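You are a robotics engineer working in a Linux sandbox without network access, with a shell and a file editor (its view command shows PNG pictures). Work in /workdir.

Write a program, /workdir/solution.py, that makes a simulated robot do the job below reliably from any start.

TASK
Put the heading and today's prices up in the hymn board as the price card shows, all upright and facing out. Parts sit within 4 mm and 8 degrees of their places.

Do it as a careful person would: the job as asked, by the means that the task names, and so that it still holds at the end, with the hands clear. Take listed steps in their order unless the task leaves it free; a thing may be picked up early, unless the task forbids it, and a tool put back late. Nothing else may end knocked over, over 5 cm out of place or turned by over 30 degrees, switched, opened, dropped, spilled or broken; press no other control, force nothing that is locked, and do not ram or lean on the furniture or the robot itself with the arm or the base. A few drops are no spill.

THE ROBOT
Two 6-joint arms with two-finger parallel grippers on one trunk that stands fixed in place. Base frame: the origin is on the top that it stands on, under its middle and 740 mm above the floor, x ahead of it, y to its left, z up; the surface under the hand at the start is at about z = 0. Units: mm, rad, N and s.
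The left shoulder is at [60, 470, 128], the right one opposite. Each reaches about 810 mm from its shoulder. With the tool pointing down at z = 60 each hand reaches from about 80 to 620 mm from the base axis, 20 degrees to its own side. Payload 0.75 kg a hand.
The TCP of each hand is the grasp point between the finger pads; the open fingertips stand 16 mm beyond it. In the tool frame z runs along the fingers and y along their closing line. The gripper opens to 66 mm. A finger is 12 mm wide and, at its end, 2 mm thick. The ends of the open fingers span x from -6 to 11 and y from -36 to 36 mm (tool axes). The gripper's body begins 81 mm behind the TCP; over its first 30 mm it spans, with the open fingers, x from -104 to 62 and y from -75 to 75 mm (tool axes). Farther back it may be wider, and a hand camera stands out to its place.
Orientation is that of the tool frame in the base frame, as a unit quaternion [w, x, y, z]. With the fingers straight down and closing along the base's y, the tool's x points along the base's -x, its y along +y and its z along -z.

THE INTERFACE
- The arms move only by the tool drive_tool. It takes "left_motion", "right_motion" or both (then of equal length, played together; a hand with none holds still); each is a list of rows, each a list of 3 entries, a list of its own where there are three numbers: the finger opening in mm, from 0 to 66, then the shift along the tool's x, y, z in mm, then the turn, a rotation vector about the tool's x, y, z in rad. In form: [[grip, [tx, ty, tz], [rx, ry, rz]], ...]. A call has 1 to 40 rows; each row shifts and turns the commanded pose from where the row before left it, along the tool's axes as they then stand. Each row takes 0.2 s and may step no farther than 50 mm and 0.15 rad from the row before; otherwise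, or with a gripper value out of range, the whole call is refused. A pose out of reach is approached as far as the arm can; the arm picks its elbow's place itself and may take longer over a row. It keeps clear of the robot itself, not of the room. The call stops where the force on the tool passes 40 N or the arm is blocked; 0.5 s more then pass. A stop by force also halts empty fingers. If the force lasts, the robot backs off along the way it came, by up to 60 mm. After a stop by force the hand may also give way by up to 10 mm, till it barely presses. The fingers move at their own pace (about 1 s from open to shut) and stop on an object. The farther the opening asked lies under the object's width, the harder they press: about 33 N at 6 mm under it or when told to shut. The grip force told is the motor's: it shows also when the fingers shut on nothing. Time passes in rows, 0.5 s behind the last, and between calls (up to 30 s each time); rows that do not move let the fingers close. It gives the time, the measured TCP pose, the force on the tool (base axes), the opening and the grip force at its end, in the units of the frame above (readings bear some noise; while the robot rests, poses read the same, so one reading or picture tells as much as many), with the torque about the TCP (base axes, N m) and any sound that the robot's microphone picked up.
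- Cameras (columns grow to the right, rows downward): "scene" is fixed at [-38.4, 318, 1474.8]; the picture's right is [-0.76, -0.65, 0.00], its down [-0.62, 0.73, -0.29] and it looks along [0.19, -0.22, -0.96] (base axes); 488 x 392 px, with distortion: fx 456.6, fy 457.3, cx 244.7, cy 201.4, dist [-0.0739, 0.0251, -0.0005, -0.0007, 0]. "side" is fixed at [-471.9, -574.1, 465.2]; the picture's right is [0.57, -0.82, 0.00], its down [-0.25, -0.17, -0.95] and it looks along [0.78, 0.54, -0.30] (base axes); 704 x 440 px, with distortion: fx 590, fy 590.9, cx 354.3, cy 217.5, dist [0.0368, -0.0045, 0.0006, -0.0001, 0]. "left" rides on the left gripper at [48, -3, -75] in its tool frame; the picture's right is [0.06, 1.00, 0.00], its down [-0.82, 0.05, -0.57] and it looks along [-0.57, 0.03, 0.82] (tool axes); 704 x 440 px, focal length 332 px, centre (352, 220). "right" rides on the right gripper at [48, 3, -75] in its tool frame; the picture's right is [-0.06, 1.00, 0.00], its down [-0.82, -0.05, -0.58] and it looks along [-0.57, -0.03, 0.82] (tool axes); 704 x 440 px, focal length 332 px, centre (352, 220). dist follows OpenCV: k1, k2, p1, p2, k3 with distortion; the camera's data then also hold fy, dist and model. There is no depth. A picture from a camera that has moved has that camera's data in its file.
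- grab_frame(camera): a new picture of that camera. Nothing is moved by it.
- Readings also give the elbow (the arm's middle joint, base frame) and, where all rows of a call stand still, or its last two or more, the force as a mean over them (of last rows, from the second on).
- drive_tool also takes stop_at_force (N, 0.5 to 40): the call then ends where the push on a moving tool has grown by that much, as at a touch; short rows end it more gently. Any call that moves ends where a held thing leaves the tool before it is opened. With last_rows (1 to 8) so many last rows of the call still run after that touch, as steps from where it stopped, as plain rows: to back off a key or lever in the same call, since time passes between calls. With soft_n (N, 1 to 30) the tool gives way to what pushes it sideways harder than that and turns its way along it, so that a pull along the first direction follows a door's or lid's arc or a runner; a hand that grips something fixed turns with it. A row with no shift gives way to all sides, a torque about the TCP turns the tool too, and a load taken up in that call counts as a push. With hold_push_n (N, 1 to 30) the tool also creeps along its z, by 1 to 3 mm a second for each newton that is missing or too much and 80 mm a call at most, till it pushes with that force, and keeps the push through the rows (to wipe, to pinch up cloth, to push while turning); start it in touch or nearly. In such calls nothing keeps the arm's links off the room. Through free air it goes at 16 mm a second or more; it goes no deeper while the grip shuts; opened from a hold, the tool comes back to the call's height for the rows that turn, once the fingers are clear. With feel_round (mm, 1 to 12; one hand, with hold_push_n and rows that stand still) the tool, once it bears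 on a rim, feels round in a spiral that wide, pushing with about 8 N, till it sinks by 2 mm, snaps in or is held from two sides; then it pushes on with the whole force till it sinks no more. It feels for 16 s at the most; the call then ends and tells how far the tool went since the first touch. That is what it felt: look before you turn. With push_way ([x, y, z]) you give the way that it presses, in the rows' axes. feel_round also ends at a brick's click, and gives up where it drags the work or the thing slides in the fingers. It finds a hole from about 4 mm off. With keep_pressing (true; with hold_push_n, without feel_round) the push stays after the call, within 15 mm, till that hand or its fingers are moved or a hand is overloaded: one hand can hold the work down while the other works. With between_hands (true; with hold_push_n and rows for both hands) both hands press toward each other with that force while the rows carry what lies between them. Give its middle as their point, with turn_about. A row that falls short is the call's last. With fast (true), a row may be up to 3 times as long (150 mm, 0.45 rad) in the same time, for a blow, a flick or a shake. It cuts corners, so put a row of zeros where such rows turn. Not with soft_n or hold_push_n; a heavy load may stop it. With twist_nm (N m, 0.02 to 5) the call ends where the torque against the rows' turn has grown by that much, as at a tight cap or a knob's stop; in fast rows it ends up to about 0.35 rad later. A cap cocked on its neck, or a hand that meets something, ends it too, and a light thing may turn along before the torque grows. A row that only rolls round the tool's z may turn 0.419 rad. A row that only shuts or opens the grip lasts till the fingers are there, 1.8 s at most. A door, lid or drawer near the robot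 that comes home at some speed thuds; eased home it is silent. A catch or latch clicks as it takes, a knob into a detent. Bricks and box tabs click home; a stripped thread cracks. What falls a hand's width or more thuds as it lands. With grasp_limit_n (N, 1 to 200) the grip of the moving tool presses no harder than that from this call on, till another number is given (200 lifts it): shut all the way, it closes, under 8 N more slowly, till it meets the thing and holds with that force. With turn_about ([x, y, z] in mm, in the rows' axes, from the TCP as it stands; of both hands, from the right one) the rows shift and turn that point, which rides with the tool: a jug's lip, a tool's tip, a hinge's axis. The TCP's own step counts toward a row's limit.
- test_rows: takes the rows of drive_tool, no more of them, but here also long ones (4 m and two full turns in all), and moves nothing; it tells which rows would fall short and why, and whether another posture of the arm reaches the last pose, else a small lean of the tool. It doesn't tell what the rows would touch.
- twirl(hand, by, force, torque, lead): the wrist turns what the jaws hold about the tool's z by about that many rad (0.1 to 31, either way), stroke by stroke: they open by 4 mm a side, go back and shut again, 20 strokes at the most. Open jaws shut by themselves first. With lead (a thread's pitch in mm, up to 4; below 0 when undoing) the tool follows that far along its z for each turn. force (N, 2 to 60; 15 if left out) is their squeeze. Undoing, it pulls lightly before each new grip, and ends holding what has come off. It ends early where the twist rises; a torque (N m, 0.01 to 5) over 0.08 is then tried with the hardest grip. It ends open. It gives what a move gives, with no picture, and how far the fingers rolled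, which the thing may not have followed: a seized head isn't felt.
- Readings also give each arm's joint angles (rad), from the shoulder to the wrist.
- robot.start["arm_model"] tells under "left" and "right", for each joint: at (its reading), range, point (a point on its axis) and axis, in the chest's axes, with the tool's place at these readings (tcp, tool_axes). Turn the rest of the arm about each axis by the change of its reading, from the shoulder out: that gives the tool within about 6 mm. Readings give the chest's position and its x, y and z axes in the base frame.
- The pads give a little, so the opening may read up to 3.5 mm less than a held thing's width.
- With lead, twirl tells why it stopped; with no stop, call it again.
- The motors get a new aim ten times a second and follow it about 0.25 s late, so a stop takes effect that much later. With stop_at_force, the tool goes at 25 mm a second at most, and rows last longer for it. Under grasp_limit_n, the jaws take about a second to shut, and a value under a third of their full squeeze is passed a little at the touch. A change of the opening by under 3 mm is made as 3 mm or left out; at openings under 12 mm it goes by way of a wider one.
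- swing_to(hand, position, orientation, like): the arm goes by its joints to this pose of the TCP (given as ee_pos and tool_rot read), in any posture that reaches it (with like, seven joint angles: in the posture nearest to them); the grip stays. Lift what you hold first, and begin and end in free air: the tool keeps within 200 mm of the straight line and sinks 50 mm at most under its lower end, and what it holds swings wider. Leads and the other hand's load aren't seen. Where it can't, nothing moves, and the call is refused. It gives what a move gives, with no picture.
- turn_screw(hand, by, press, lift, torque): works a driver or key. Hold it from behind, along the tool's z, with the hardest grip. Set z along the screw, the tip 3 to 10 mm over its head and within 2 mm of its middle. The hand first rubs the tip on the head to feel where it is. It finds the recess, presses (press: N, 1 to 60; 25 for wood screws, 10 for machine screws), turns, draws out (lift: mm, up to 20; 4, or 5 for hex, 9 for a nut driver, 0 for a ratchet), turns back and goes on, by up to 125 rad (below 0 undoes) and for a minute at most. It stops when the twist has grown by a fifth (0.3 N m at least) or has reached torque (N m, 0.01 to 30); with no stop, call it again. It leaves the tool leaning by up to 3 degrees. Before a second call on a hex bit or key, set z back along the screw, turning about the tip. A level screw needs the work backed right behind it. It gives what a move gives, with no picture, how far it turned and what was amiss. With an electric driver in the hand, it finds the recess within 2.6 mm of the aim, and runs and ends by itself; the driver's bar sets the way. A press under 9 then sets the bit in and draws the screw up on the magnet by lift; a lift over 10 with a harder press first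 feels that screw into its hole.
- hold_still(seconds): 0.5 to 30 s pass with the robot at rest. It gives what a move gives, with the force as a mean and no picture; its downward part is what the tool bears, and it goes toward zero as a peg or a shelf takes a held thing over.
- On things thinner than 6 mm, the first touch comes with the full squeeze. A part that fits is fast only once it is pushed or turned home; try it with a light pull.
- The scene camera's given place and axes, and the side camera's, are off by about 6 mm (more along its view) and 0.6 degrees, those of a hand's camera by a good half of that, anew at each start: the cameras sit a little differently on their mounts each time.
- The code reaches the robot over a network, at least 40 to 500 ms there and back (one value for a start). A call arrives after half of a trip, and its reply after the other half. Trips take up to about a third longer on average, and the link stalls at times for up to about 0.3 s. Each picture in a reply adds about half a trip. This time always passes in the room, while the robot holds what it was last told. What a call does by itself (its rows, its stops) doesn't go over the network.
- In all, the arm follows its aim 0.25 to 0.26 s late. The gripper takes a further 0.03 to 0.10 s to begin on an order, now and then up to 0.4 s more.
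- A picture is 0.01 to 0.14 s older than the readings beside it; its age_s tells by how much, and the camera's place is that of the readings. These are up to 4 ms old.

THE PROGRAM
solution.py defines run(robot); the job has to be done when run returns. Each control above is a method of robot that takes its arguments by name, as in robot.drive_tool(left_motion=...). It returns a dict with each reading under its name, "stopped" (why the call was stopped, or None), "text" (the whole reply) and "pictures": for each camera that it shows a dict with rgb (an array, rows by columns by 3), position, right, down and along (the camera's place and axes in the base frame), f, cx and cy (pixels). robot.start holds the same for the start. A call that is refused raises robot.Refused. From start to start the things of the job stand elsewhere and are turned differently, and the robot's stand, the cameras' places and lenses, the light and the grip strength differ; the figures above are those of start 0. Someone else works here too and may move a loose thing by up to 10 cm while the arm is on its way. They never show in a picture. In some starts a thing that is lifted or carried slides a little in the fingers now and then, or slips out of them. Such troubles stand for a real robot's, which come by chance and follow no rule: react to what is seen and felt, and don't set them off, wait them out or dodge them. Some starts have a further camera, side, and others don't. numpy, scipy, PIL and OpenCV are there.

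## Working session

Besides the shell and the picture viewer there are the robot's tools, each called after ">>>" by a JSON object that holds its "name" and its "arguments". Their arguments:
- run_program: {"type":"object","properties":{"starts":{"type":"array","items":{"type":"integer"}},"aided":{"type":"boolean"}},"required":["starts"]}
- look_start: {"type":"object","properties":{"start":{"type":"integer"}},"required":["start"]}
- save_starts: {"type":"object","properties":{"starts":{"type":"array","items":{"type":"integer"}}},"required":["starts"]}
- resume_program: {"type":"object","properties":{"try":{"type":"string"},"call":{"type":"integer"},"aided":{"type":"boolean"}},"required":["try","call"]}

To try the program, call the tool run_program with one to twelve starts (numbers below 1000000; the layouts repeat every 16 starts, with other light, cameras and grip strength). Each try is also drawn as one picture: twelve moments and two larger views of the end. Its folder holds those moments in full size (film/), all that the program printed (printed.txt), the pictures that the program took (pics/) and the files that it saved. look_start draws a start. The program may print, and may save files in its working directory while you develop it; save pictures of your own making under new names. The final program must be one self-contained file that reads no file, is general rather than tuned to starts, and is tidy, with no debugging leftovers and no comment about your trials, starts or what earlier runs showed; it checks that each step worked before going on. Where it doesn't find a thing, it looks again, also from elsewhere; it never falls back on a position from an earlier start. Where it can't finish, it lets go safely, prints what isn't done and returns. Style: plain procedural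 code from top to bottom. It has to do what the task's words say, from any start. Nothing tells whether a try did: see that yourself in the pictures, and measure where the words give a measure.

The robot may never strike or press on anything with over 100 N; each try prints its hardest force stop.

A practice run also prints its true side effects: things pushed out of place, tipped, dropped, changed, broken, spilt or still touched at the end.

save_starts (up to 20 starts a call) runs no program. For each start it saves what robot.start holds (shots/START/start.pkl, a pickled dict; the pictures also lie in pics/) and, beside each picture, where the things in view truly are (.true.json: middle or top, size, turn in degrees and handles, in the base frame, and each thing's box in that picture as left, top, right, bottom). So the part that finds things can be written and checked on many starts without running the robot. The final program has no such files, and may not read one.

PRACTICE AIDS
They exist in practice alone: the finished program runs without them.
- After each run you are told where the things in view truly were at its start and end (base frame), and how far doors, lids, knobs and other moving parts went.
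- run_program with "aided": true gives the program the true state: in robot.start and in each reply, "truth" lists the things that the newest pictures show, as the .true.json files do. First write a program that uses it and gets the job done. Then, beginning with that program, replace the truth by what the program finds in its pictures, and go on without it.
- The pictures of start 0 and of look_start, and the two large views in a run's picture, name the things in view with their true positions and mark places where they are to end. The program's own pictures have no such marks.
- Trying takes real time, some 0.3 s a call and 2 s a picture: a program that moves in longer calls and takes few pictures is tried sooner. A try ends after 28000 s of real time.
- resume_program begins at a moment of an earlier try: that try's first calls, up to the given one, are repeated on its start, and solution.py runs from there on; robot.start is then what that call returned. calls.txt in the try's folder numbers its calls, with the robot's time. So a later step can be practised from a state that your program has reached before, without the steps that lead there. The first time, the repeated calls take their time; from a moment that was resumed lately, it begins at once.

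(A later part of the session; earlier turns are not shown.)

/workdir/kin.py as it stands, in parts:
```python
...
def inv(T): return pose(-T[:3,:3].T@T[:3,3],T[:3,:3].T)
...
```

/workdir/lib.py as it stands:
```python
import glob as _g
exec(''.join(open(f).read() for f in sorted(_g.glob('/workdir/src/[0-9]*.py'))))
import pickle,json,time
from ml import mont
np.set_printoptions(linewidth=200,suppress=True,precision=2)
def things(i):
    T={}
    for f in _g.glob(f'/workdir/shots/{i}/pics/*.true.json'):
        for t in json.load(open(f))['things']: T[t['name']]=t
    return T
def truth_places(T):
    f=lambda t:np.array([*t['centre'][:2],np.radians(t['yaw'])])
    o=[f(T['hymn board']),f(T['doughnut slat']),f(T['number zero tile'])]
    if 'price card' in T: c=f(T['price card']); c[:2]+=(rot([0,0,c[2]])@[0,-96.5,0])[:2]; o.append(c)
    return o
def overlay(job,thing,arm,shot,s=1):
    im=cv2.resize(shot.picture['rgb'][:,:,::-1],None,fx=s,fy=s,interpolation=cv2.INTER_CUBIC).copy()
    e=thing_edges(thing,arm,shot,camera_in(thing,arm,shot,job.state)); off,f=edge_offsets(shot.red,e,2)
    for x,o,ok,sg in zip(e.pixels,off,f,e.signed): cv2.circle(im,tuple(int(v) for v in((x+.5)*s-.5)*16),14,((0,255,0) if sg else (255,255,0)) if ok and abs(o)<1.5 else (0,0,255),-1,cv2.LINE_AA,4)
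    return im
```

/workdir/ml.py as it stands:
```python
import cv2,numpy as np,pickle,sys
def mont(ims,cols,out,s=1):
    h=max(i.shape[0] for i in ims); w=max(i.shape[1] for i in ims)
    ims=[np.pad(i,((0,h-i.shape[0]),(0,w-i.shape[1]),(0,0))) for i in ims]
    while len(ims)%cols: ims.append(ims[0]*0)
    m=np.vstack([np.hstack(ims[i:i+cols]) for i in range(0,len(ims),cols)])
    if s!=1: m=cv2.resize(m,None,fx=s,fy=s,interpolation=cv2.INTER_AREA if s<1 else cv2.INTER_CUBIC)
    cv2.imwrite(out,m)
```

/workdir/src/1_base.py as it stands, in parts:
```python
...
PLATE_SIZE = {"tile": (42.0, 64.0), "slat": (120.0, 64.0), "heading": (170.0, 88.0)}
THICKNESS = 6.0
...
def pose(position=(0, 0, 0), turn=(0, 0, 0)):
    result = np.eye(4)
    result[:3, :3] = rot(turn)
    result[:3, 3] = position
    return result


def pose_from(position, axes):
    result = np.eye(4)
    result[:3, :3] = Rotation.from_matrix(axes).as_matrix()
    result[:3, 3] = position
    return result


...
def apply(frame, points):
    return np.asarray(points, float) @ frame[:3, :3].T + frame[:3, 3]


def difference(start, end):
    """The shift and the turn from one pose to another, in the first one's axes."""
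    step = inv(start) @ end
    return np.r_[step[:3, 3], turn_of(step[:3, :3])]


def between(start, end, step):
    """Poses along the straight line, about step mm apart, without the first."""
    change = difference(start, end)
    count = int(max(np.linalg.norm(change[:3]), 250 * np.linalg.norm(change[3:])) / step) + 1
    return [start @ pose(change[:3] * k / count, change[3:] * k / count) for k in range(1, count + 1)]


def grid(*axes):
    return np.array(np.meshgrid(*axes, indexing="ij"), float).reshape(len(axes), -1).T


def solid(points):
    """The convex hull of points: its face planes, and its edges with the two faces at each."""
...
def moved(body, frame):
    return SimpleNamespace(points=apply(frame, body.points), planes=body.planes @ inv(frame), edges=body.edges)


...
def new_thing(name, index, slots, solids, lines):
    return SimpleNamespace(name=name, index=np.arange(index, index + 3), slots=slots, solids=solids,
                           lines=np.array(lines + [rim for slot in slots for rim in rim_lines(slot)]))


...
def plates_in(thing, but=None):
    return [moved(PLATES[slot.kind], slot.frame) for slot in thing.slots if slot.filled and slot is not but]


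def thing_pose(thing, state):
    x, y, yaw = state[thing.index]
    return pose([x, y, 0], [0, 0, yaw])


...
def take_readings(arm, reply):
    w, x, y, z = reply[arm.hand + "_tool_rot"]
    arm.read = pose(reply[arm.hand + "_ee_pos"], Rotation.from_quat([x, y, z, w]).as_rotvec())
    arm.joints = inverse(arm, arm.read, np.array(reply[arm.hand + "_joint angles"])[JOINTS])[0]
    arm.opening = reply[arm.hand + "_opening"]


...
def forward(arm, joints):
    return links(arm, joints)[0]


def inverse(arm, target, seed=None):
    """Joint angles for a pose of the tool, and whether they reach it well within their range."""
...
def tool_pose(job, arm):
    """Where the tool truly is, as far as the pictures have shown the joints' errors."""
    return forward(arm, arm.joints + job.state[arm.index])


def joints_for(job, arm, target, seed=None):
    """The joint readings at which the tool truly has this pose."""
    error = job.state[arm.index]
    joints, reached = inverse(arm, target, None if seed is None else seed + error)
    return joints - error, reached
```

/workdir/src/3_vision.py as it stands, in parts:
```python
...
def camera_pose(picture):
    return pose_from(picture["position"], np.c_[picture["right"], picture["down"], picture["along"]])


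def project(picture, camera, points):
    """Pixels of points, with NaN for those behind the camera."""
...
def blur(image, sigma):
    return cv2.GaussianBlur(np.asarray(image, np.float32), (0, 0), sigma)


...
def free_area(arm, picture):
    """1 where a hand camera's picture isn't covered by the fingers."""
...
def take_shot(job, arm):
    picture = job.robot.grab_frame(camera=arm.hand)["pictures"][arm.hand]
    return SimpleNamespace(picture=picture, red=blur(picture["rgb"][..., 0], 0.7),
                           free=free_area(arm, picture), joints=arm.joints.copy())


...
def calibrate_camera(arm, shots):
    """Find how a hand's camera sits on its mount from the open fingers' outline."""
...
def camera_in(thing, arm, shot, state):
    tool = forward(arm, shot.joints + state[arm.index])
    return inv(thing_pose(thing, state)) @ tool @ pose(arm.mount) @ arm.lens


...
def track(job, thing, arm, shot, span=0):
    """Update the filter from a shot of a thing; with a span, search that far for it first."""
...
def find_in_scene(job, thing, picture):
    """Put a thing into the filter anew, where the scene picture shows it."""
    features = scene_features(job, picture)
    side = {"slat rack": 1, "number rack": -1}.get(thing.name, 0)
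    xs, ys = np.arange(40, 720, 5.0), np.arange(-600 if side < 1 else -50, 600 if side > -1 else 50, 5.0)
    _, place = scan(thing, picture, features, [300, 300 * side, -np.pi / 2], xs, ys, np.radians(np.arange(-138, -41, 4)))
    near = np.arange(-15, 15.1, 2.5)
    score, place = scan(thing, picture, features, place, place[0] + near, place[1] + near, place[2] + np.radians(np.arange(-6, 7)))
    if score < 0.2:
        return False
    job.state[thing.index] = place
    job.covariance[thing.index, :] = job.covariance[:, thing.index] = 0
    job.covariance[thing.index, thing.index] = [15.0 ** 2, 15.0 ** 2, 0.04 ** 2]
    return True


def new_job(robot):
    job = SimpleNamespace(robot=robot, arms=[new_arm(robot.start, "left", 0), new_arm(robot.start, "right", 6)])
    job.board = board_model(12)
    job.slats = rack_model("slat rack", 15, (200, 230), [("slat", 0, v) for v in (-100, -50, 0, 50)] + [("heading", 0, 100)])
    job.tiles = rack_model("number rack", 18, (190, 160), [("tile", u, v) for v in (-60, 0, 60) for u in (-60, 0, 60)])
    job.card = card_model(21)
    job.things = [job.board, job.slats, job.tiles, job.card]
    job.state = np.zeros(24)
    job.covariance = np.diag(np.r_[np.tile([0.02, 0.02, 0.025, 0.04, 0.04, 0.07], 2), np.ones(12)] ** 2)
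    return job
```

View /workdir/v/m.png

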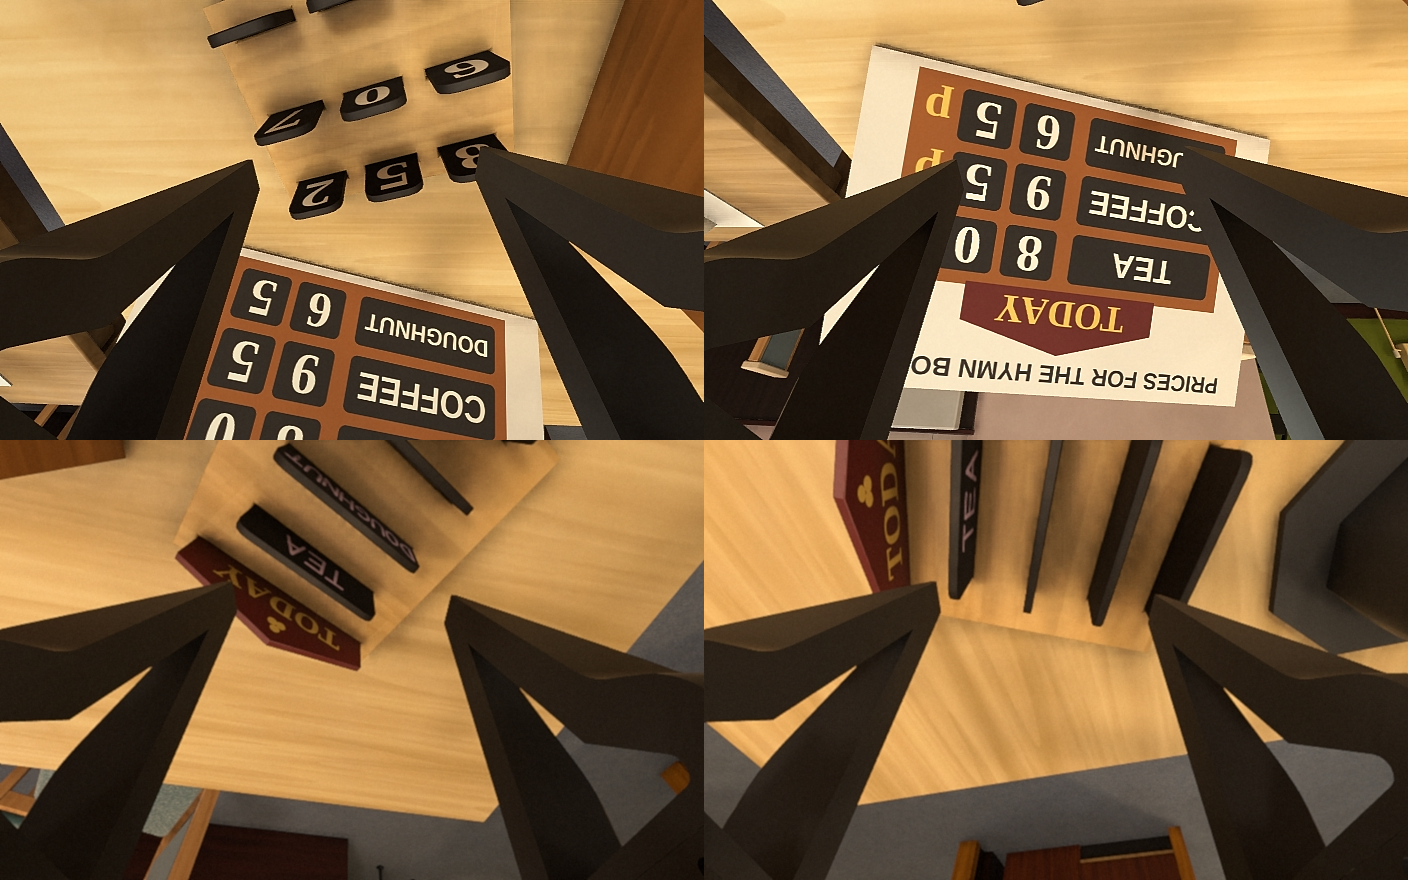

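```bash
cd /workdir; cat > t_track.py <<'E'
from lib import *
import sys
i=int(sys.argv[1])
D=pickle.load(open(f'runs/004_start{i}/log.pkl','rb')); S=pickle.load(open(f'shots/{i}/start.pkl','rb'))
job=new_job(SimpleNamespace(start=S)); tp=truth_places(things(i))
LOG=D['LOG']
for th in job.things: find_in_scene(job,th,S['pictures']['scene'])
def mkshot(arm,l):
    take_readings(arm,l['r']); p=l['pic']
    return SimpleNamespace(picture=p,red=blur(p['rgb'][...,0],.7),free=free_area(arm,p),joints=arm.joints.copy())
_fit=fit_edges; FITS=[]
def fit2(*a):
    r=_fit(*a); FITS.append(r); return r
track.__globals__['fit_edges']=fit2
ims=[]
for arm in job.arms:
    Ls=[l for l in LOG if l.get('h')==arm.hand]
    print('lens',arm.lens[:3,3],[ (inv(pose_from(l['r'][arm.hand+'_ee_pos'],Rotation.from_quat(np.roll(l['r'][arm.hand+'_tool_rot'],-1)).as_matrix()))@camera_pose(l['pic']))[:3,3] for l in Ls[:3]])
    print(calibrate_camera(arm,[mkshot(arm,l) for l in Ls[:1]]),arm.mount)
    print(calibrate_camera(arm,[mkshot(arm,l) for l in Ls[:3]]),arm.mount)
    first={}
    for l in Ls:
        if l['tag'] in('hyst','grip'): continue
        k=0 if l['tag']=='board' else 1+(arm.hand=='right'); th=job.things[k]
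        shot=mkshot(arm,l); job.covariance[arm.index,arm.index]+=0.001**2
        before=camera_in(th,arm,shot,job.state)@inv(pose(arm.mount)@arm.lens)
        t=time.time(); FITS.clear(); ok=track(job,th,arm,shot,60 if k not in first else 0); first[k]=1
        f=max(FITS,key=lambda e:e.count*e.share)
        after=camera_in(th,arm,shot,job.state)@inv(pose(arm.mount)@arm.lens)
        d=job.state[th.index]-tp[k]
        print(arm.hand,l['tag'],ok,'share %.2f n %d sur %.1f'%(f.share,f.count,f.surprise),'jump',after[:3,3]-before[:3,3],'thing',d*[1,1,57.3],'q',np.degrees(job.state[arm.index]),round(time.time()-t,1))
        ims.append(overlay(job,th,arm,shot))
mont([ims[k] for k in (0,3,8,9,13,16,21,22)],2,'v/m.png')
E
python t_track.py 0
```

```text
lens [ 48.63  -2.83 -74.89] [array([ 47.96,  -3.85, -74.81]), array([ 48.18,  -3.73, -73.9 ]), array([ 47.83,  -3.92, -74.27])]
False [0. 0. 0.]
True [-1.21  3.19 -2.96]
left board True share 0.88 n 584 sur 1.9 jump [16.14 -4.81  0.61] thing [ 7.15 -1.41 -2.22] q [-0.15  0.16 -0.16  0.16 -0.85  5.52] 1.1
left board True share 0.87 n 552 sur 3.4 jump [-2.   0.2 -1.2] thing [7.96 0.33 0.05] q [ 0.38 -0.22  0.48 -0.49 -1.24  8.4 ] 0.0
left board True share 0.87 n 453 sur 1.6 jump [ 0.07  0.33 -0.04] thing [ 8.12  0.04 -0.  ] q [ 0.29 -0.18  0.45 -0.46 -1.31  8.35] 0.0
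left board True share 0.82 n 319 sur 1.3 jump [-0.32  0.19 -0.64] thing [ 9.19 -1.64  0.35] q [ 0.31  0.23  0.04 -0.56 -1.3   8.8 ] 0.0
left board True share 0.85 n 408 sur 1.7 jump [0.05 0.38 0.29] thing [ 9.62 -1.92  0.09] q [ 0.15  0.22  0.02 -0.56 -1.35  8.35] 0.0
left board True share 0.86 n 511 sur 2.2 jump [ 0.33 -0.53  0.8 ] thing [ 9.34 -1.06  0.03] q [ 0.18 -0.01  0.15 -0.51 -1.32  8.21] 0.0
left board True share 0.87 n 566 sur 3.7 jump [ 0.96 -0.12  1.67] thing [ 9.34 -1.27  0.23] q [ 0.31 -0.07 -0.06 -0.48 -1.33  8.44] 0.0
left board True share 0.91 n 324 sur 1.5 jump [-0.08  0.64  0.02] thing [ 9.15 -0.99  0.16] q [ 0.24 -0.09 -0.03 -0.48 -1.38  8.35] 0.0
left rack True share 0.71 n 260 sur 1.7 jump [17.66 -2.07 -0.31] thing [ 4.41 -1.02 -0.41] q [ 0.45 -0.06  0.01 -0.46 -1.31  8.3 ] 0.8
left rack True share 0.69 n 204 sur 1.4 jump [-0.01  0.19 -0.07] thing [ 4.19 -1.   -0.47] q [ 0.42 -0.01 -0.04 -0.39 -1.23  8.27] 0.0
left rack True share 0.71 n 188 sur 2.2 jump [0.6  0.18 0.34] thing [ 3.49 -0.53 -0.48] q [ 0.39 -0.17  0.09 -0.26 -1.18  8.27] 0.0
left rack True share 0.73 n 158 sur 2.1 jump [-0.41 -0.47  0.13] thing [ 4.01 -0.64 -0.43] q [ 0.32 -0.13  0.02 -0.32 -1.12  8.32] 0.0
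left rack True share 0.66 n 190 sur 1.9 jump [-0.06  0.6   0.12] thing [ 4.31 -0.77 -0.43] q [ 0.32 -0.04 -0.1  -0.28 -1.2   8.37] 0.0
lens [ 48.57   2.5  -74.18] [array([ 47.93,   2.86, -74.6 ]), array([ 49.07,   3.12, -73.35]), array([ 48.38,   2.78, -74.3 ])]
True [-1.24 -3.73  0.63]
True [-1.25 -3.71  0.6 ]
right board True share 0.95 n 725 sur 1.0 jump [ 6.72  7.44 -0.42] thing [ 5.96 -2.46 -0.36] q [-0.28 -0.08 -0.07 -1.46  1.57 -0.54] 1.1
right board True share 0.93 n 593 sur 2.8 jump [ 0.76 -0.04 -1.22] thing [ 3.93 -3.3  -0.63] q [-0.03 -0.5   0.8  -1.51  1.17  0.02] 0.0
right board True share 0.90 n 453 sur 2.4 jump [-1.    0.3   0.32] thing [ 5.74 -2.36 -0.39] q [-0.3  -0.16  0.23 -1.41  1.31 -0.41] 0.0
right board True share 0.87 n 346 sur 1.3 jump [ 0.28 -0.29 -0.21] thing [ 5.61 -2.36 -0.41] q [-0.24 -0.15  0.26 -1.44  1.37 -0.34] 0.0
right board True share 0.88 n 406 sur 1.3 jump [-0.23  0.04 -0.15] thing [ 5.78 -2.12 -0.39] q [-0.27 -0.04  0.12 -1.41  1.42 -0.34] 0.0
right board True share 0.91 n 586 sur 3.7 jump [ 0.21 -0.04  0.71] thing [ 6.12 -2.03 -0.34] q [-0.33 -0.07  0.03 -1.36  1.53 -0.69] 0.0
right board True share 0.94 n 719 sur 3.7 jump [-1.01  0.    0.76] thing [ 4.86 -2.09 -0.52] q [-0.19 -0.14  0.02 -1.24  1.46 -0.32] 0.0
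right board True share 0.94 n 464 sur 0.6 jump [0.01 0.17 0.23] thing [ 4.9  -2.16 -0.51] q [-0.21 -0.16  0.03 -1.24  1.43 -0.33] 0.0
right rack True share 0.86 n 352 sur 1.4 jump [-1.9  -1.08  0.41] thing [-2.25 -1.74 -0.76] q [-0.24 -0.05 -0.15 -1.18  1.55 -0.38] 0.9
right rack True share 0.84 n 302 sur 1.9 jump [-0.07  0.23 -0.06] thing [-2.6  -1.74 -0.8 ] q [-0.25  0.04 -0.22 -1.12  1.66 -0.49] 0.0
right rack True share 0.81 n 217 sur 3.2 jump [-0.84  0.05  0.36] thing [-3.04 -1.96 -0.83] q [-0.19  0.04 -0.27 -0.93  1.77 -0.47] 0.0
right rack True share 0.83 n 262 sur 4.0 jump [ 1.26  0.36 -0.03] thing [-3.53 -2.17 -0.93] q [-0.32 -0.07 -0.18 -1.08  1.89 -0.4 ] 0.0
right rack True share 0.81 n 234 sur 3.0 jump [-1.06  0.37  0.34] thing [-3.73 -2.06 -1.02] q [-0.2  -0.07 -0.24 -0.96  1.79 -0.28] 0.0
```

```bash
cd /workdir; cat > t_lens.py <<'E'
from lib import *
for i in (0,4,8):
    D=pickle.load(open(f'runs/004_start{i}/log.pkl','rb')); S=pickle.load(open(f'shots/{i}/start.pkl','rb'))
    job=new_job(SimpleNamespace(start=S))
    for arm in job.arms:
        Ls=[l for l in D['LOG'] if l.get('h')==arm.hand]; X=[];Y=[];Z=[]
        for l in Ls:
            take_readings(arm,l['r']); C=camera_pose(l['pic']); F=forward(arm,np.array(l['r'][arm.hand+'_joint angles'])[JOINTS])
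            X.append(difference(arm.read,C@inv(arm.lens))*[1,1,1,1e3,1e3,1e3]); Y.append(difference(F,C@inv(arm.lens))*[1,1,1,1e3,1e3,1e3]); Z.append(difference(F,arm.read)*[1,1,1,1e3,1e3,1e3])
        X,Y,Z=map(np.array,(X,Y,Z))
        print(i,arm.hand,'read-cam',X.mean(0),X.std(0),'\n  fk-cam',Y.mean(0),Y.std(0),'\n  fk-read',Z.mean(0),Z.std(0))
        if i==0 and arm.hand=='left': print(np.c_[X][:34]); print({k:v for k,v in l['pic'].items() if k!='rgb'}); print(l['r'])
E
python t_lens.py
```

```text
0 left read-cam [-0.83 -1.07  0.23  0.71  0.08  0.76] [0.35 0.24 0.39 0.81 1.48 1.29] 
  fk-cam [-0.87 -1.09  0.15  0.77 -0.04  0.57] [0.45 0.31 0.49 0.91 1.86 1.26] 
  fk-read [-0.05 -0.02 -0.08  0.05 -0.12 -0.18] [0.27 0.27 0.3  1.13 1.23 1.18]
[[-0.7  -1.18  0.06  2.04 -0.54  0.19]
 [-0.23 -0.77  1.12  0.43  2.79 -3.15]
 [-0.78 -1.04  0.63 -0.05  0.26 -0.89]
 [-0.37 -1.07  0.51  0.75  1.01  0.15]
 [-0.71 -1.22  0.46  1.16 -0.6   0.72]
 [-0.86 -1.35  0.11  0.77  1.06  0.93]
 [-1.79 -1.45 -0.64  0.76 -3.79  1.84]
 [-1.32 -1.08  0.24  0.71 -0.69 -0.07]
 [-0.24 -0.98  1.13 -0.43 -0.39  0.66]
 [-0.53 -1.46  0.58  0.92 -0.09 -0.19]
 [-0.98 -0.89 -0.4   0.95 -1.83  1.98]
 [-0.68 -0.93  0.17 -0.45 -0.17 -0.26]
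 [-0.46 -1.08  0.13  0.78 -2.26  1.89]
 [-0.92 -1.    0.21  0.65  1.26  0.46]
 [-0.7  -1.12  0.01  1.59  0.07  0.55]
 [-0.53 -1.27 -0.55 -0.33 -0.7   0.62]
 [-0.93 -0.99  0.3   1.19 -0.63 -0.31]
 [-1.17 -0.95 -0.36 -0.23 -0.6   1.98]
 [-0.53 -1.06  0.02  0.88 -0.47 -0.36]
 [-0.41 -1.35  0.19 -0.41  1.04  0.91]
 [-0.59 -1.33  0.27  2.78  0.23  2.21]
 [-0.81 -1.12  0.16  0.61 -0.    1.22]
 [-0.84 -1.27  0.13 -0.39  1.23  0.17]
 [-0.82 -1.11  0.03  0.42  1.31  0.73]
 [-0.98 -0.91  0.45  1.69  0.15 -0.75]
 [-0.36 -0.62  0.93  1.2   2.75  4.67]
 [-0.94 -0.88  0.68 -0.54 -1.23  1.16]
 [-1.55 -0.94  0.39  0.24 -2.95  1.44]
 [-1.03 -1.73  0.15 -0.12  3.72  0.05]
 [-1.22 -0.56  0.34  0.52 -0.13 -0.09]
 [-1.2  -0.94  0.2   1.73  0.81  1.72]
 [-0.95 -0.85  0.14  1.87  0.64  1.68]
 [-0.97 -0.84  0.04  1.49  0.63  1.86]
 [-1.01 -0.91  0.05  1.09  0.67  2.05]]
{'position': array([398.2, 416.1, 209.3]), 'right': array([ 0.92, -0.38, -0.03]), 'down': array([-0.25, -0.66,  0.71]), 'along': array([-0.29, -0.64, -0.71]), 'f': 331.9, 'cx': 352.0, 'cy': 220.0, 'age_s': 0.039}
{'stopped': None, 'text': "time_s: 106.4\nleft_ee_pos: [373.9, 361.2, 143.9]\nleft_tool_rot: [0.037, 0.843, 0.53, -0.081]\nleft_wrist_force: [-5.6, 2.1, -0.2]\nleft_mean force: [-4.89, 1.86, -1.46]\nleft_ft_torque: [0.02, -0.05, -0.06]\nleft_opening: 65.9\nleft_grasp_force: 0.1\nleft_joint angles: [0.234, -0.012, 0.0, 1.881, 0.171, 1.337, -1.833]\nleft_elbow: [114.0, 456.9, 429.0]\nright_ee_pos: [259.9, -420.6, 296.2]\nright_tool_rot: [0.056, -0.704, 0.705, 0.065]\nright_wrist_force: [0.8, -1.2, 0.1]\nright_mean force: [0.21, 0.16, 0.18]\nright_ft_torque: [0.0, 0.02, -0.06]\nright_opening: 65.9\nright_grasp_force: 0.1\nright_joint angles: [0.075, -0.489, 0.0, 1.815, 0.176, 1.812, -1.45]\nright_elbow: [-28.0, -477.2, 420.8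]\nleft joints allow a turn about the tool's z of: [1.222, -4.887]\nchest position: [0.0, 0.0, 127.8]\nchest axes: [[1.0, 0.0, 0.0], [0.0, 1.0, 0.0], [0.0, 0.0, 1.0]]", 'time_s': 106.4, 'left_ee_pos': [373.9, 361.2, 143.9], 'left_tool_rot': [0.037, 0.843, 0.53, -0.081], 'left_wrist_force': [-5.6, 2.1, -0.2], 'left_mean force': [-4.89, 1.86, -1.46], 'left_ft_torque': [0.02, -0.05, -0.06], 'left_opening': 65.9, 'left_grasp_force': 0.1, 'left_joint angles': [0.234, -0.012, 0.0, 1.881, 0.171, 1.337, -1.833], 'left_elbow': [114.0, 456.9, 429.0], 'right_ee_pos': [259.9, -420.6, 296.2], 'right_tool_rot': [0.056, -0.704, 0.705, 0.065], 'right_wrist_force': [0.8, -1.2, 0.1], 'right_mean force': [0.21, 0.16, 0.18], 'right_ft_torque': [0.0, 0.02, -0.06], 'right_opening': 65.9, 'right_grasp_force': 0.1, 'right_joint angles': [0.075, -0.489, 0.0, 1.815, 0.176, 1.812, -1.45], 'right_elbow': [-28.0, -477.2, 420.8], "left joints allow a turn about the tool's z of": [1.222, -4.887], 'chest position': [0.0, 0.0, 127.8], 'chest axes': [[1.0, 0.0, 0.0], [0.0, 1.0, 0.0], [0.0, 0.0, 1.0]]}
0 right read-cam [-0.1   0.84 -0.1   0.01  0.62 -0.9 ] [0.41 0.25 0.48 1.33 1.88 1.4 ] 
  fk-cam [-0.2   0.78 -0.24  0.04  0.64 -0.61] [0.5  0.39 0.48 1.26 1.89 1.44] 
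  fk-read [-0.1  -0.06 -0.14  0.02  0.02  0.3 ] [0.28 0.29 0.27 1.11 1.05 1.1 ]
4 left read-cam [ 1.33  0.92 -0.08 -1.   -1.16  0.43] [0.38 0.23 0.36 1.28 1.78 1.15] 
  fk-cam [ 1.36  0.88 -0.18 -1.45 -1.26  0.64] [0.3  0.36 0.36 1.41 1.4  1.21] 
  fk-read [ 0.03 -0.04 -0.11 -0.45 -0.1   0.21] [0.21 0.24 0.29 1.1  1.11 1.  ]
4 right read-cam [ 0.07 -0.93 -0.3   0.99  0.6  -0.08] [0.38 0.28 0.24 1.49 1.73 0.97] 
  fk-cam [-0.07 -0.96 -0.32  1.34  0.58  0.25] [0.43 0.4  0.35 1.25 1.67 1.05] 
  fk-read [-0.14 -0.03 -0.02  0.35 -0.02  0.33] [0.23 0.35 0.26 1.23 1.26 1.43]
8 left read-cam [-1.02  1.29  0.18 -0.8  -0.17 -0.77] [0.47 0.35 0.44 1.6  2.46 1.76] 
  fk-cam [-0.86  1.48  0.24 -0.59 -0.21 -0.94] [0.47 0.4  0.39 1.77 2.34 1.64] 
  fk-read [ 0.15  0.19  0.05  0.22 -0.04 -0.17] [0.29 0.26 0.36 0.89 1.02 1.09]
8 right read-cam [ 0.76 -0.38  0.11  0.3   1.62  0.79] [0.35 0.3  0.46 1.39 2.59 1.  ] 
  fk-cam [ 0.83 -0.46  0.07  0.43  1.15  1.26] [0.38 0.35 0.57 1.31 2.68 1.03] 
  fk-read [ 0.08 -0.08 -0.05  0.13 -0.47  0.48] [0.15 0.29 0.35 1.01 1.23 1.24]
```

```bash
cd /workdir; cat > t_geo.py <<'E'
from lib import *
S=pickle.load(open('shots/0/start.pkl','rb')); job=new_job(SimpleNamespace(start=S))
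for a in job.arms: print(a.points,a.limits.T,a.axes)
print([k for k in S.keys()])
for i in range(16):
    T=things(i); tp=truth_places(T); 
    d=lambda n,a:np.linalg.norm(np.array(T[n]['centre'][:2])-a.points[0,:2]) if n in T else -1
    print(i,[ (int(p[0]),int(p[1]),int(np.degrees(p[2]))) for p in tp],'coffee r',int(d('coffee slat',job.arms[0])),'nine r',int(d('number nine tile',job.arms[1])), 'side' in pickle.load(open(f'shots/{i}/start.pkl','rb'))['pictures'])
E
python t_geo.py
```

```text
[[ 60.  470.   79.8]
 [ 60.  470.  127.8]
 [166.9 329.5 377.6]
 [282.6 177.5 436.9]
 [340.4 101.5 466.5]
 [338.9 103.4 361.8]] [[-3.05 -1.82  0.03 -3.05 -1.83 -3.05]
 [ 3.05  1.22  3.11  3.05  2.2   3.05]] [[ 0.    0.   -1.  ]
 [ 0.8   0.61  0.  ]
 [ 0.8   0.61  0.  ]
 [-0.58  0.76 -0.3 ]
 [ 0.8   0.61 -0.  ]
 [ 0.02 -0.02  1.  ]]
[[  60.  -470.    79.8]
 [  60.  -470.   127.8]
 [ 123.6 -393.5  417.1]
 [ 249.5 -241.9  451. ]
 [ 312.5 -166.1  467.9]
 [ 310.9 -167.8  363.2]] [[-3.05 -1.82  0.03 -3.05 -1.83 -3.05]
 [ 3.05  1.22  3.11  3.05  2.2   3.05]] [[ 0.    0.    1.  ]
 [-0.77  0.64  0.  ]
 [-0.77  0.64  0.  ]
 [ 0.63  0.76  0.17]
 [-0.77  0.64  0.  ]
 [-0.02 -0.02 -1.  ]]
['stopped', 'text', 'time_s', 'left_ee_pos', 'left_tool_rot', 'left_wrist_force', 'left_ft_torque', 'left_opening', 'left_grasp_force', 'left_joint angles', 'left_elbow', 'right_ee_pos', 'right_tool_rot', 'right_wrist_force', 'right_ft_torque', 'right_opening', 'right_grasp_force', 'right_joint angles', 'right_elbow', 'chest position', 'chest axes', 'pictures', 'arm_model']
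0 [(247, 48, -90), (332, 380, -116), (254, -272, -75), (454, -280, -108)] coffee r 188 nine r 196 True
1 [(253, -49, -94), (278, 241, -89), (302, -354, -91)] coffee r 259 nine r 189 True
2 [(264, 45, -91), (425, 355, -90), (279, -258, -67)] coffee r 288 nine r 230 True
3 [(338, 60, -88), (307, 370, -107), (295, -252, -68)] coffee r 167 nine r 244 True
4 [(325, 55, -86), (282, 351, -92), (234, -265, -115), (480, -287, -87)] coffee r 167 nine r 199 True
5 [(243, 95, -99), (308, 420, -83), (291, -222, -64)] coffee r 160 nine r 264 True
6 [(286, 38, -87), (429, 340, -81), (210, -256, -74), (431, -216, -97)] coffee r 306 nine r 177 True
7 [(188, 108, -83), (309, 426, -77), (206, -201, -113), (428, -309, -77)] coffee r 165 nine r 246 True
8 [(309, -59, -94), (283, 268, -89), (281, -361, -83), (500, -453, -87)] coffee r 237 nine r 174 True
9 [(258, 55, -94), (305, 375, -104), (203, -250, -102), (449, -301, -95)] coffee r 163 nine r 188 True
10 [(283, -64, -91), (208, 251, -89), (272, -346, -84), (413, -377, -93)] coffee r 226 nine r 168 True
11 [(330, 52, -81), (313, 374, -103), (192, -257, -80)] coffee r 172 nine r 166 True
12 [(282, -44, -84), (342, 286, -110), (318, -370, -73)] coffee r 240 nine r 220 True
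13 [(282, 50, -95), (334, 347, -98), (331, -278, -83)] coffee r 206 nine r 252 True
14 [(249, -3, -92), (278, 308, -72), (244, -312, -56), (495, -337, -89)] coffee r 228 nine r 183 True
15 [(297, 59, -85), (352, 380, -81), (336, -275, -82)] coffee r 220 nine r 257 True
```

View /workdir/v/m.png

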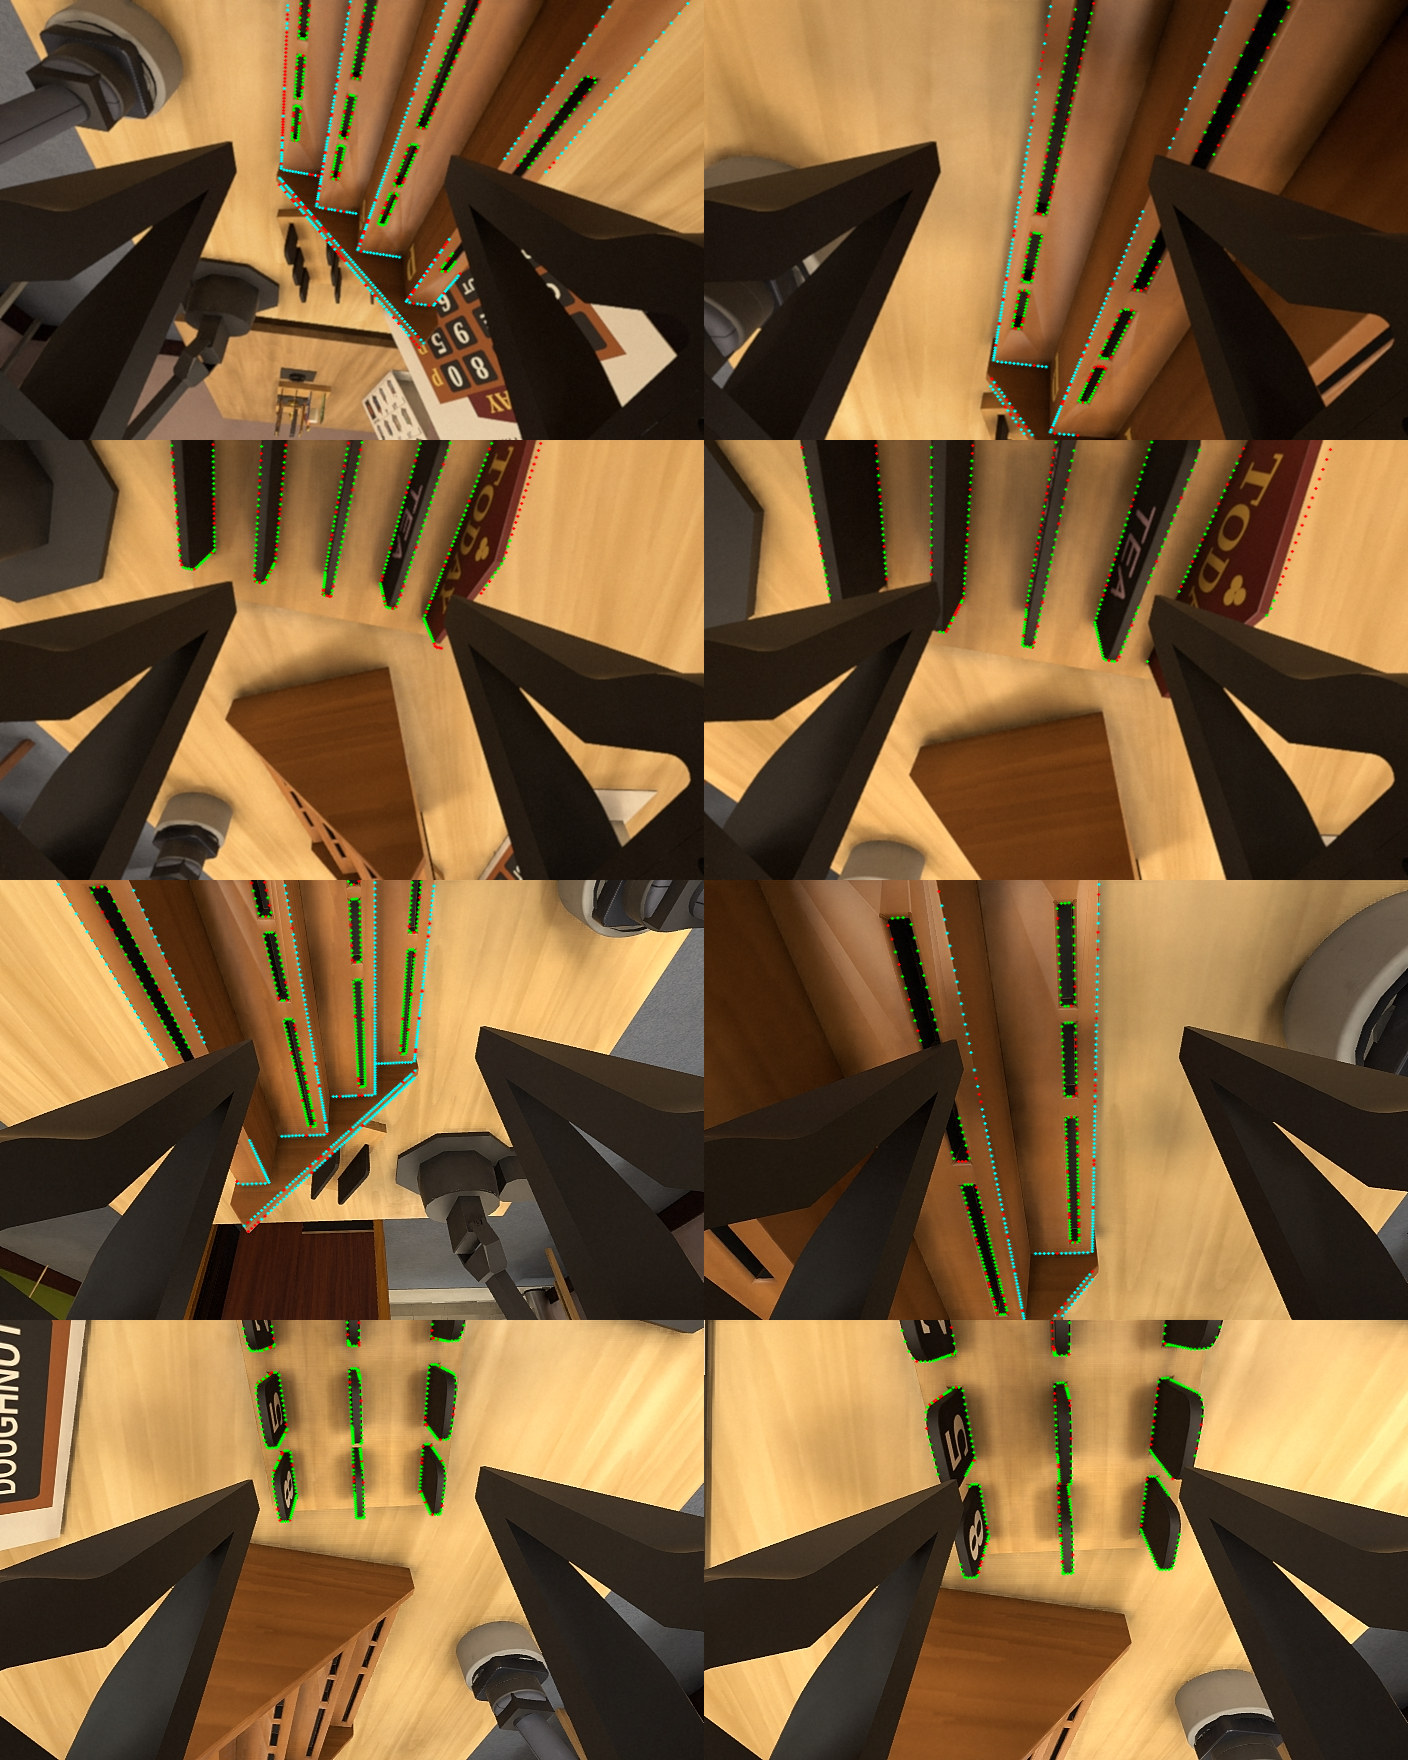

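```bash
cd /workdir; cat > src/2_motion.py <<'E'


# ---------------------------------------------------------------- moving an arm

class Trouble(Exception):
    """A step didn't work."""


def lag(arm, joints, way):
    """How far each joint's command has to lie beyond the joint to bring it there in that way."""
    reach = np.linalg.norm(forward(arm, joints)[:2, 3] - arm.points[0, :2]) - 380
    load = np.array([0, -13.2 - 0.062 * reach, -10.5, 0, -1.5, 0])
    friction = np.array([5.4, 10.1 + 0.013 * reach, 7.5, 2.7, 2.5, 5.5])
    return (load + way * friction) / 1000 + arm.bias[way.astype(int), np.arange(6)]


def joint_steps(arm, start, end, step):
    """Joint angles along the straight line, with the tool about step mm apart, without the first."""
    change = np.abs(end - start)
    count = int(np.linalg.norm(change * [500, 500, 450, 250, 250, 250]) / step) + 1
    return list(np.linspace(start, end, count + 1)[1:])


def note_motion(job, arm, reply):
    """Take over a move's readings. The joints' errors drift a little with the way gone."""
    before = arm.joints
    take_readings(arm, reply)
    travel = np.linalg.norm(arm.joints - before)
    job.covariance[arm.index, arm.index] += 0.0004 ** 2 + 0.002 ** 2 * travel
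    arm.force = np.array(reply[arm.hand + "_wrist_force"])


def swing(job, arm, joints):
    """Go to these joint angles through free air, which also tells where the command stands."""
    target = forward(arm, joints)
    x, y, z, w = Rotation.from_matrix(target[:3, :3]).as_quat().tolist()
    reply = job.robot.swing_to(hand=arm.hand, position=target[:3, 3].tolist(), orientation=[w, x, y, z],
                               like=np.insert(joints, 2, 0).tolist())
    note_motion(job, arm, reply)
    arm.command, arm.way = target, np.zeros(6)


def send(job, arm, commands):
    """Play commanded poses as rows."""
    for first in range(0, len(commands), 40):
        rows = []
        for command in commands[first:first + 40]:
            step = difference(arm.command, command)
            rows.append([float(arm.grip), step[:3].tolist(), step[3:].tolist()])
            arm.command = command
        reply = job.robot.drive_tool(**{arm.hand + "_motion": rows})
        note_motion(job, arm, reply)
        if reply["stopped"]:
            swing(job, arm, arm.joints + lag(arm, arm.joints, np.zeros(6)))
            raise Trouble(f"the {arm.hand} arm was stopped: {reply['stopped']}")


def drive(job, arm, path, free=True):
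    """Follow a path of joint angles, making up for friction. In free air, learn from what is left."""
    commands, last = [arm.command], arm.joints
    for joints in path:
        moving = np.abs(joints - last) > 0.0007
        arm.way = np.where(moving, np.sign(joints - last), arm.way)
        last = np.where(moving, joints, last)
        commands += between(commands[-1], forward(arm, last + lag(arm, last, arm.way)), 36)
    send(job, arm, commands[1:] + commands[-1:])
    if free:
        arm.bias[arm.way.astype(int), np.arange(6)] += 0.6 * np.clip(last - arm.joints, -0.005, 0.005)
        arm.bias = np.clip(arm.bias, -0.012, 0.012)


def straight_path(job, arm, start, end, step):
    """Joint angles that take the tool along a straight line, or None where it is out of reach."""
    path = [arm.joints if start is None else None]
    for target in between(tool_pose(job, arm) if start is None else start, end, step):
        joints, reached = joints_for(job, arm, target, path[-1])
        if not reached:
            return None
        path.append(joints)
    return path[1:]


def glide(job, arm, target, step=10, free=True):
    """Take the tool straight to a pose."""
    path = straight_path(job, arm, None, target, step)
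    if path is None:
        raise Trouble(f"the {arm.hand} arm can't reach")
    drive(job, arm, path, free)


def set_grip(job, arm, opening):
    arm.grip = opening
    send(job, arm, [arm.command])
    if abs(arm.opening - opening) > 3:
        send(job, arm, [arm.command] * 2)


# ---------------------------------------------------------------- keeping clear

def box_points(xs, ys, zs):
    """Points on the faces of a box, 12 mm apart at the most."""
    points = grid(*[np.linspace(low, high, int(np.ceil((high - low) / 12)) + 1) for low, high in (xs, ys, zs)])
    return points[((points == points.min(0)) | (points == points.max(0))).any(1)]


HAND_BODY = np.r_[box_points((-24, 24), (-75, 75), (-90, -78)), box_points((45, 66), (-10, 10), (-87, -65)),
                  box_points((-104, -55), (-22, 22), (-133, -97)), box_points((-36, 36), (-36, 36), (-240, -100))[::3]]
FINGER_BODY = np.array([(x, y, z) for back, front, outer, z in ((-2, 8, 2, 16), (-6, 10, 7, 4), (-11, 13, 13, -8),
                                                                (-17, 15, 18, -20), (-22, 22, 22, -32), (-28, 28, 25, -45),
                                                                (-28, 28, 25, -60))
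                        for x in (back, (back + front) / 2, front) for y in (0, outer / 2, outer)])


def hand_points(opening, held=None, in_hand=None):
    """Points on the hand, and on the plate that it holds."""
    finger = FINGER_BODY + [0, opening / 2, 0]
    points = np.r_[HAND_BODY, finger, finger * [1, -1, 1]]
    if held:
        width, height = PLATE_SIZE[held]
        plate = box_points((-width / 2, width / 2), (-THICKNESS / 2, THICKNESS / 2), (0, min(height, 64)))
        points = np.r_[points, apply(in_hand, plate)]
    return points


def obstacles(job, but=None):
    """The face planes of all that stands about, and where each solid's planes begin."""
    bodies = [moved(body, thing_pose(thing, job.state)) for thing in job.things if thing.found
              for body in thing.solids + plates_in(thing, but)]
    bodies += job.fixed
    return np.concatenate([body.planes for body in bodies]), np.cumsum([0] + [len(body.planes) for body in bodies[:-1]])


def clearance(room, points, tool):
    planes, firsts = room
    planes = (planes @ tool).astype(np.float32)
    return np.maximum.reduceat(planes[:, :3] @ points.T.astype(np.float32) + planes[:, 3:], firsts).min()


def carried_points(arm):
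    return hand_points(max(arm.grip, arm.opening), arm.held, arm.in_hand)


def route(job, arm, target, margin=14):
    """The shortest of some clear ways to a pose, as joint angles at its corners, or None."""
    goal, reached = joints_for(job, arm, target)
    if not reached:
        return None
    room, points, error = obstacles(job), carried_points(arm), job.state[arm.index]
    start = tool_pose(job, arm)
    slack = [max(0, margin + 2 - clearance(room, points, end)) for end in (start, target)]
    front = -thing_pose(job.board, job.state)[:3, 1]

    def corners(end, joints, shifts):
        ways = [joints_for(job, arm, pose(shift) @ end, joints) for shift in shifts]
        return [joints] + [joints for joints, reached in ways if reached]

    def is_clear(a, b):
        for joints in joint_steps(arm, a, b, 14):
            tool = forward(arm, joints + error)
            spare = max(need * (1 - np.linalg.norm(tool[:3, 3] - end[:3, 3]) / 150) for need, end in zip(slack, (start, target)))
            if clearance(room, points, tool) < margin - max(0, spare):
                return False
        return True

    shifts = [[0, 0, up] + ahead * front for up in (0, 30, 60, 100, 150, 210) for ahead in (0, 50, 110)][1:]
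    leaving = [joints for joints in corners(start, arm.joints, shifts) if is_clear(arm.joints, joints)]
    arriving = [joints for joints in corners(target, goal, shifts) if is_clear(joints, goal)]
    ways = [np.array([arm.joints, a, b, goal]) for a in leaving for b in arriving]
    for way in sorted(ways, key=lambda way: np.linalg.norm(np.diff(way, axis=0), axis=1).sum()):
        if is_clear(way[1], way[2]):
            return way
    return None


def travel(job, arm, target, margin=14):
    """Go to a pose through free air. False where there is no clear way."""
    way = route(job, arm, target, margin)
    if way is None:
        return False
    drive(job, arm, [joints for a, b in zip(way, way[1:]) for joints in joint_steps(arm, a, b, 30)])
    return True
E
python - <<'E'
import re
p='/workdir/src/3_vision.py'; s=open(p).read()
s=s.replace('''    picture = job.robot.grab_frame(camera=arm.hand)["pictures"][arm.hand]
''','''    picture = job.robot.grab_frame(camera=arm.hand)["pictures"][arm.hand]
    arm.joints = inverse(arm, camera_pose(picture) @ inv(arm.lens), arm.joints)[0]
''')
s=s.replace('''    job.covariance[thing.index, thing.index] = [15.0 ** 2, 15.0 ** 2, 0.04 ** 2]
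''','''    job.covariance[thing.index, thing.index] = [15.0 ** 2, 15.0 ** 2, 0.04 ** 2]
    thing.found = True
''')
s=s.replace('''    job.state = np.zeros(24)
''','''    job.fixed = [solid(grid([-900, 900], [-900, 900], [-100, 0])), solid(grid([-110, 30], [-50, 50], [0, 600]))]
    job.fixed += [solid(grid([-20, 140], arm.points[0, 1] + [-80, 80], [0, 20])) for arm in job.arms]
    job.fixed += [solid(grid([10, 110], arm.points[0, 1] + [-50, 50], [0, 160])) for arm in job.arms]
    job.state = np.zeros(24)
''')
open(p,'w').write(s)
p='/workdir/src/1_base.py'; s=open(p).read()
s=s.replace("slots=slots, solids=solids,","slots=slots, solids=solids, found=False,")
open(p,'w').write(s)
E
cat > t_park.py <<'E'
from lib import *
S=pickle.load(open('shots/11/start.pkl','rb')); job=new_job(SimpleNamespace(start=S))
p=S['pictures']['scene']; im=cv2.resize(p['rgb'][:,:,::-1],None,fx=2,fy=2).copy(); C=camera_pose(p)
for x,y,z in [(60,470,0),(60,-470,0),(-20,0,0),(140,390,0),(140,550,0),(-20,390,0),(30,50,0),(30,-50,0),(200,700,300),(200,-700,300),(100,700,300),(60,250,300),(60,-250,300)]:
    u=np.int32(project(p,C,[[x,y,z]])[0]*2); cv2.circle(im,tuple(u),3,(0,0,255),-1); cv2.putText(im,f'{x},{y},{z}',tuple(u),0,.4,(255,255,0))
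cv2.imwrite('v/m.png',im)
E
python t_park.py
```

```text
(no output)
```

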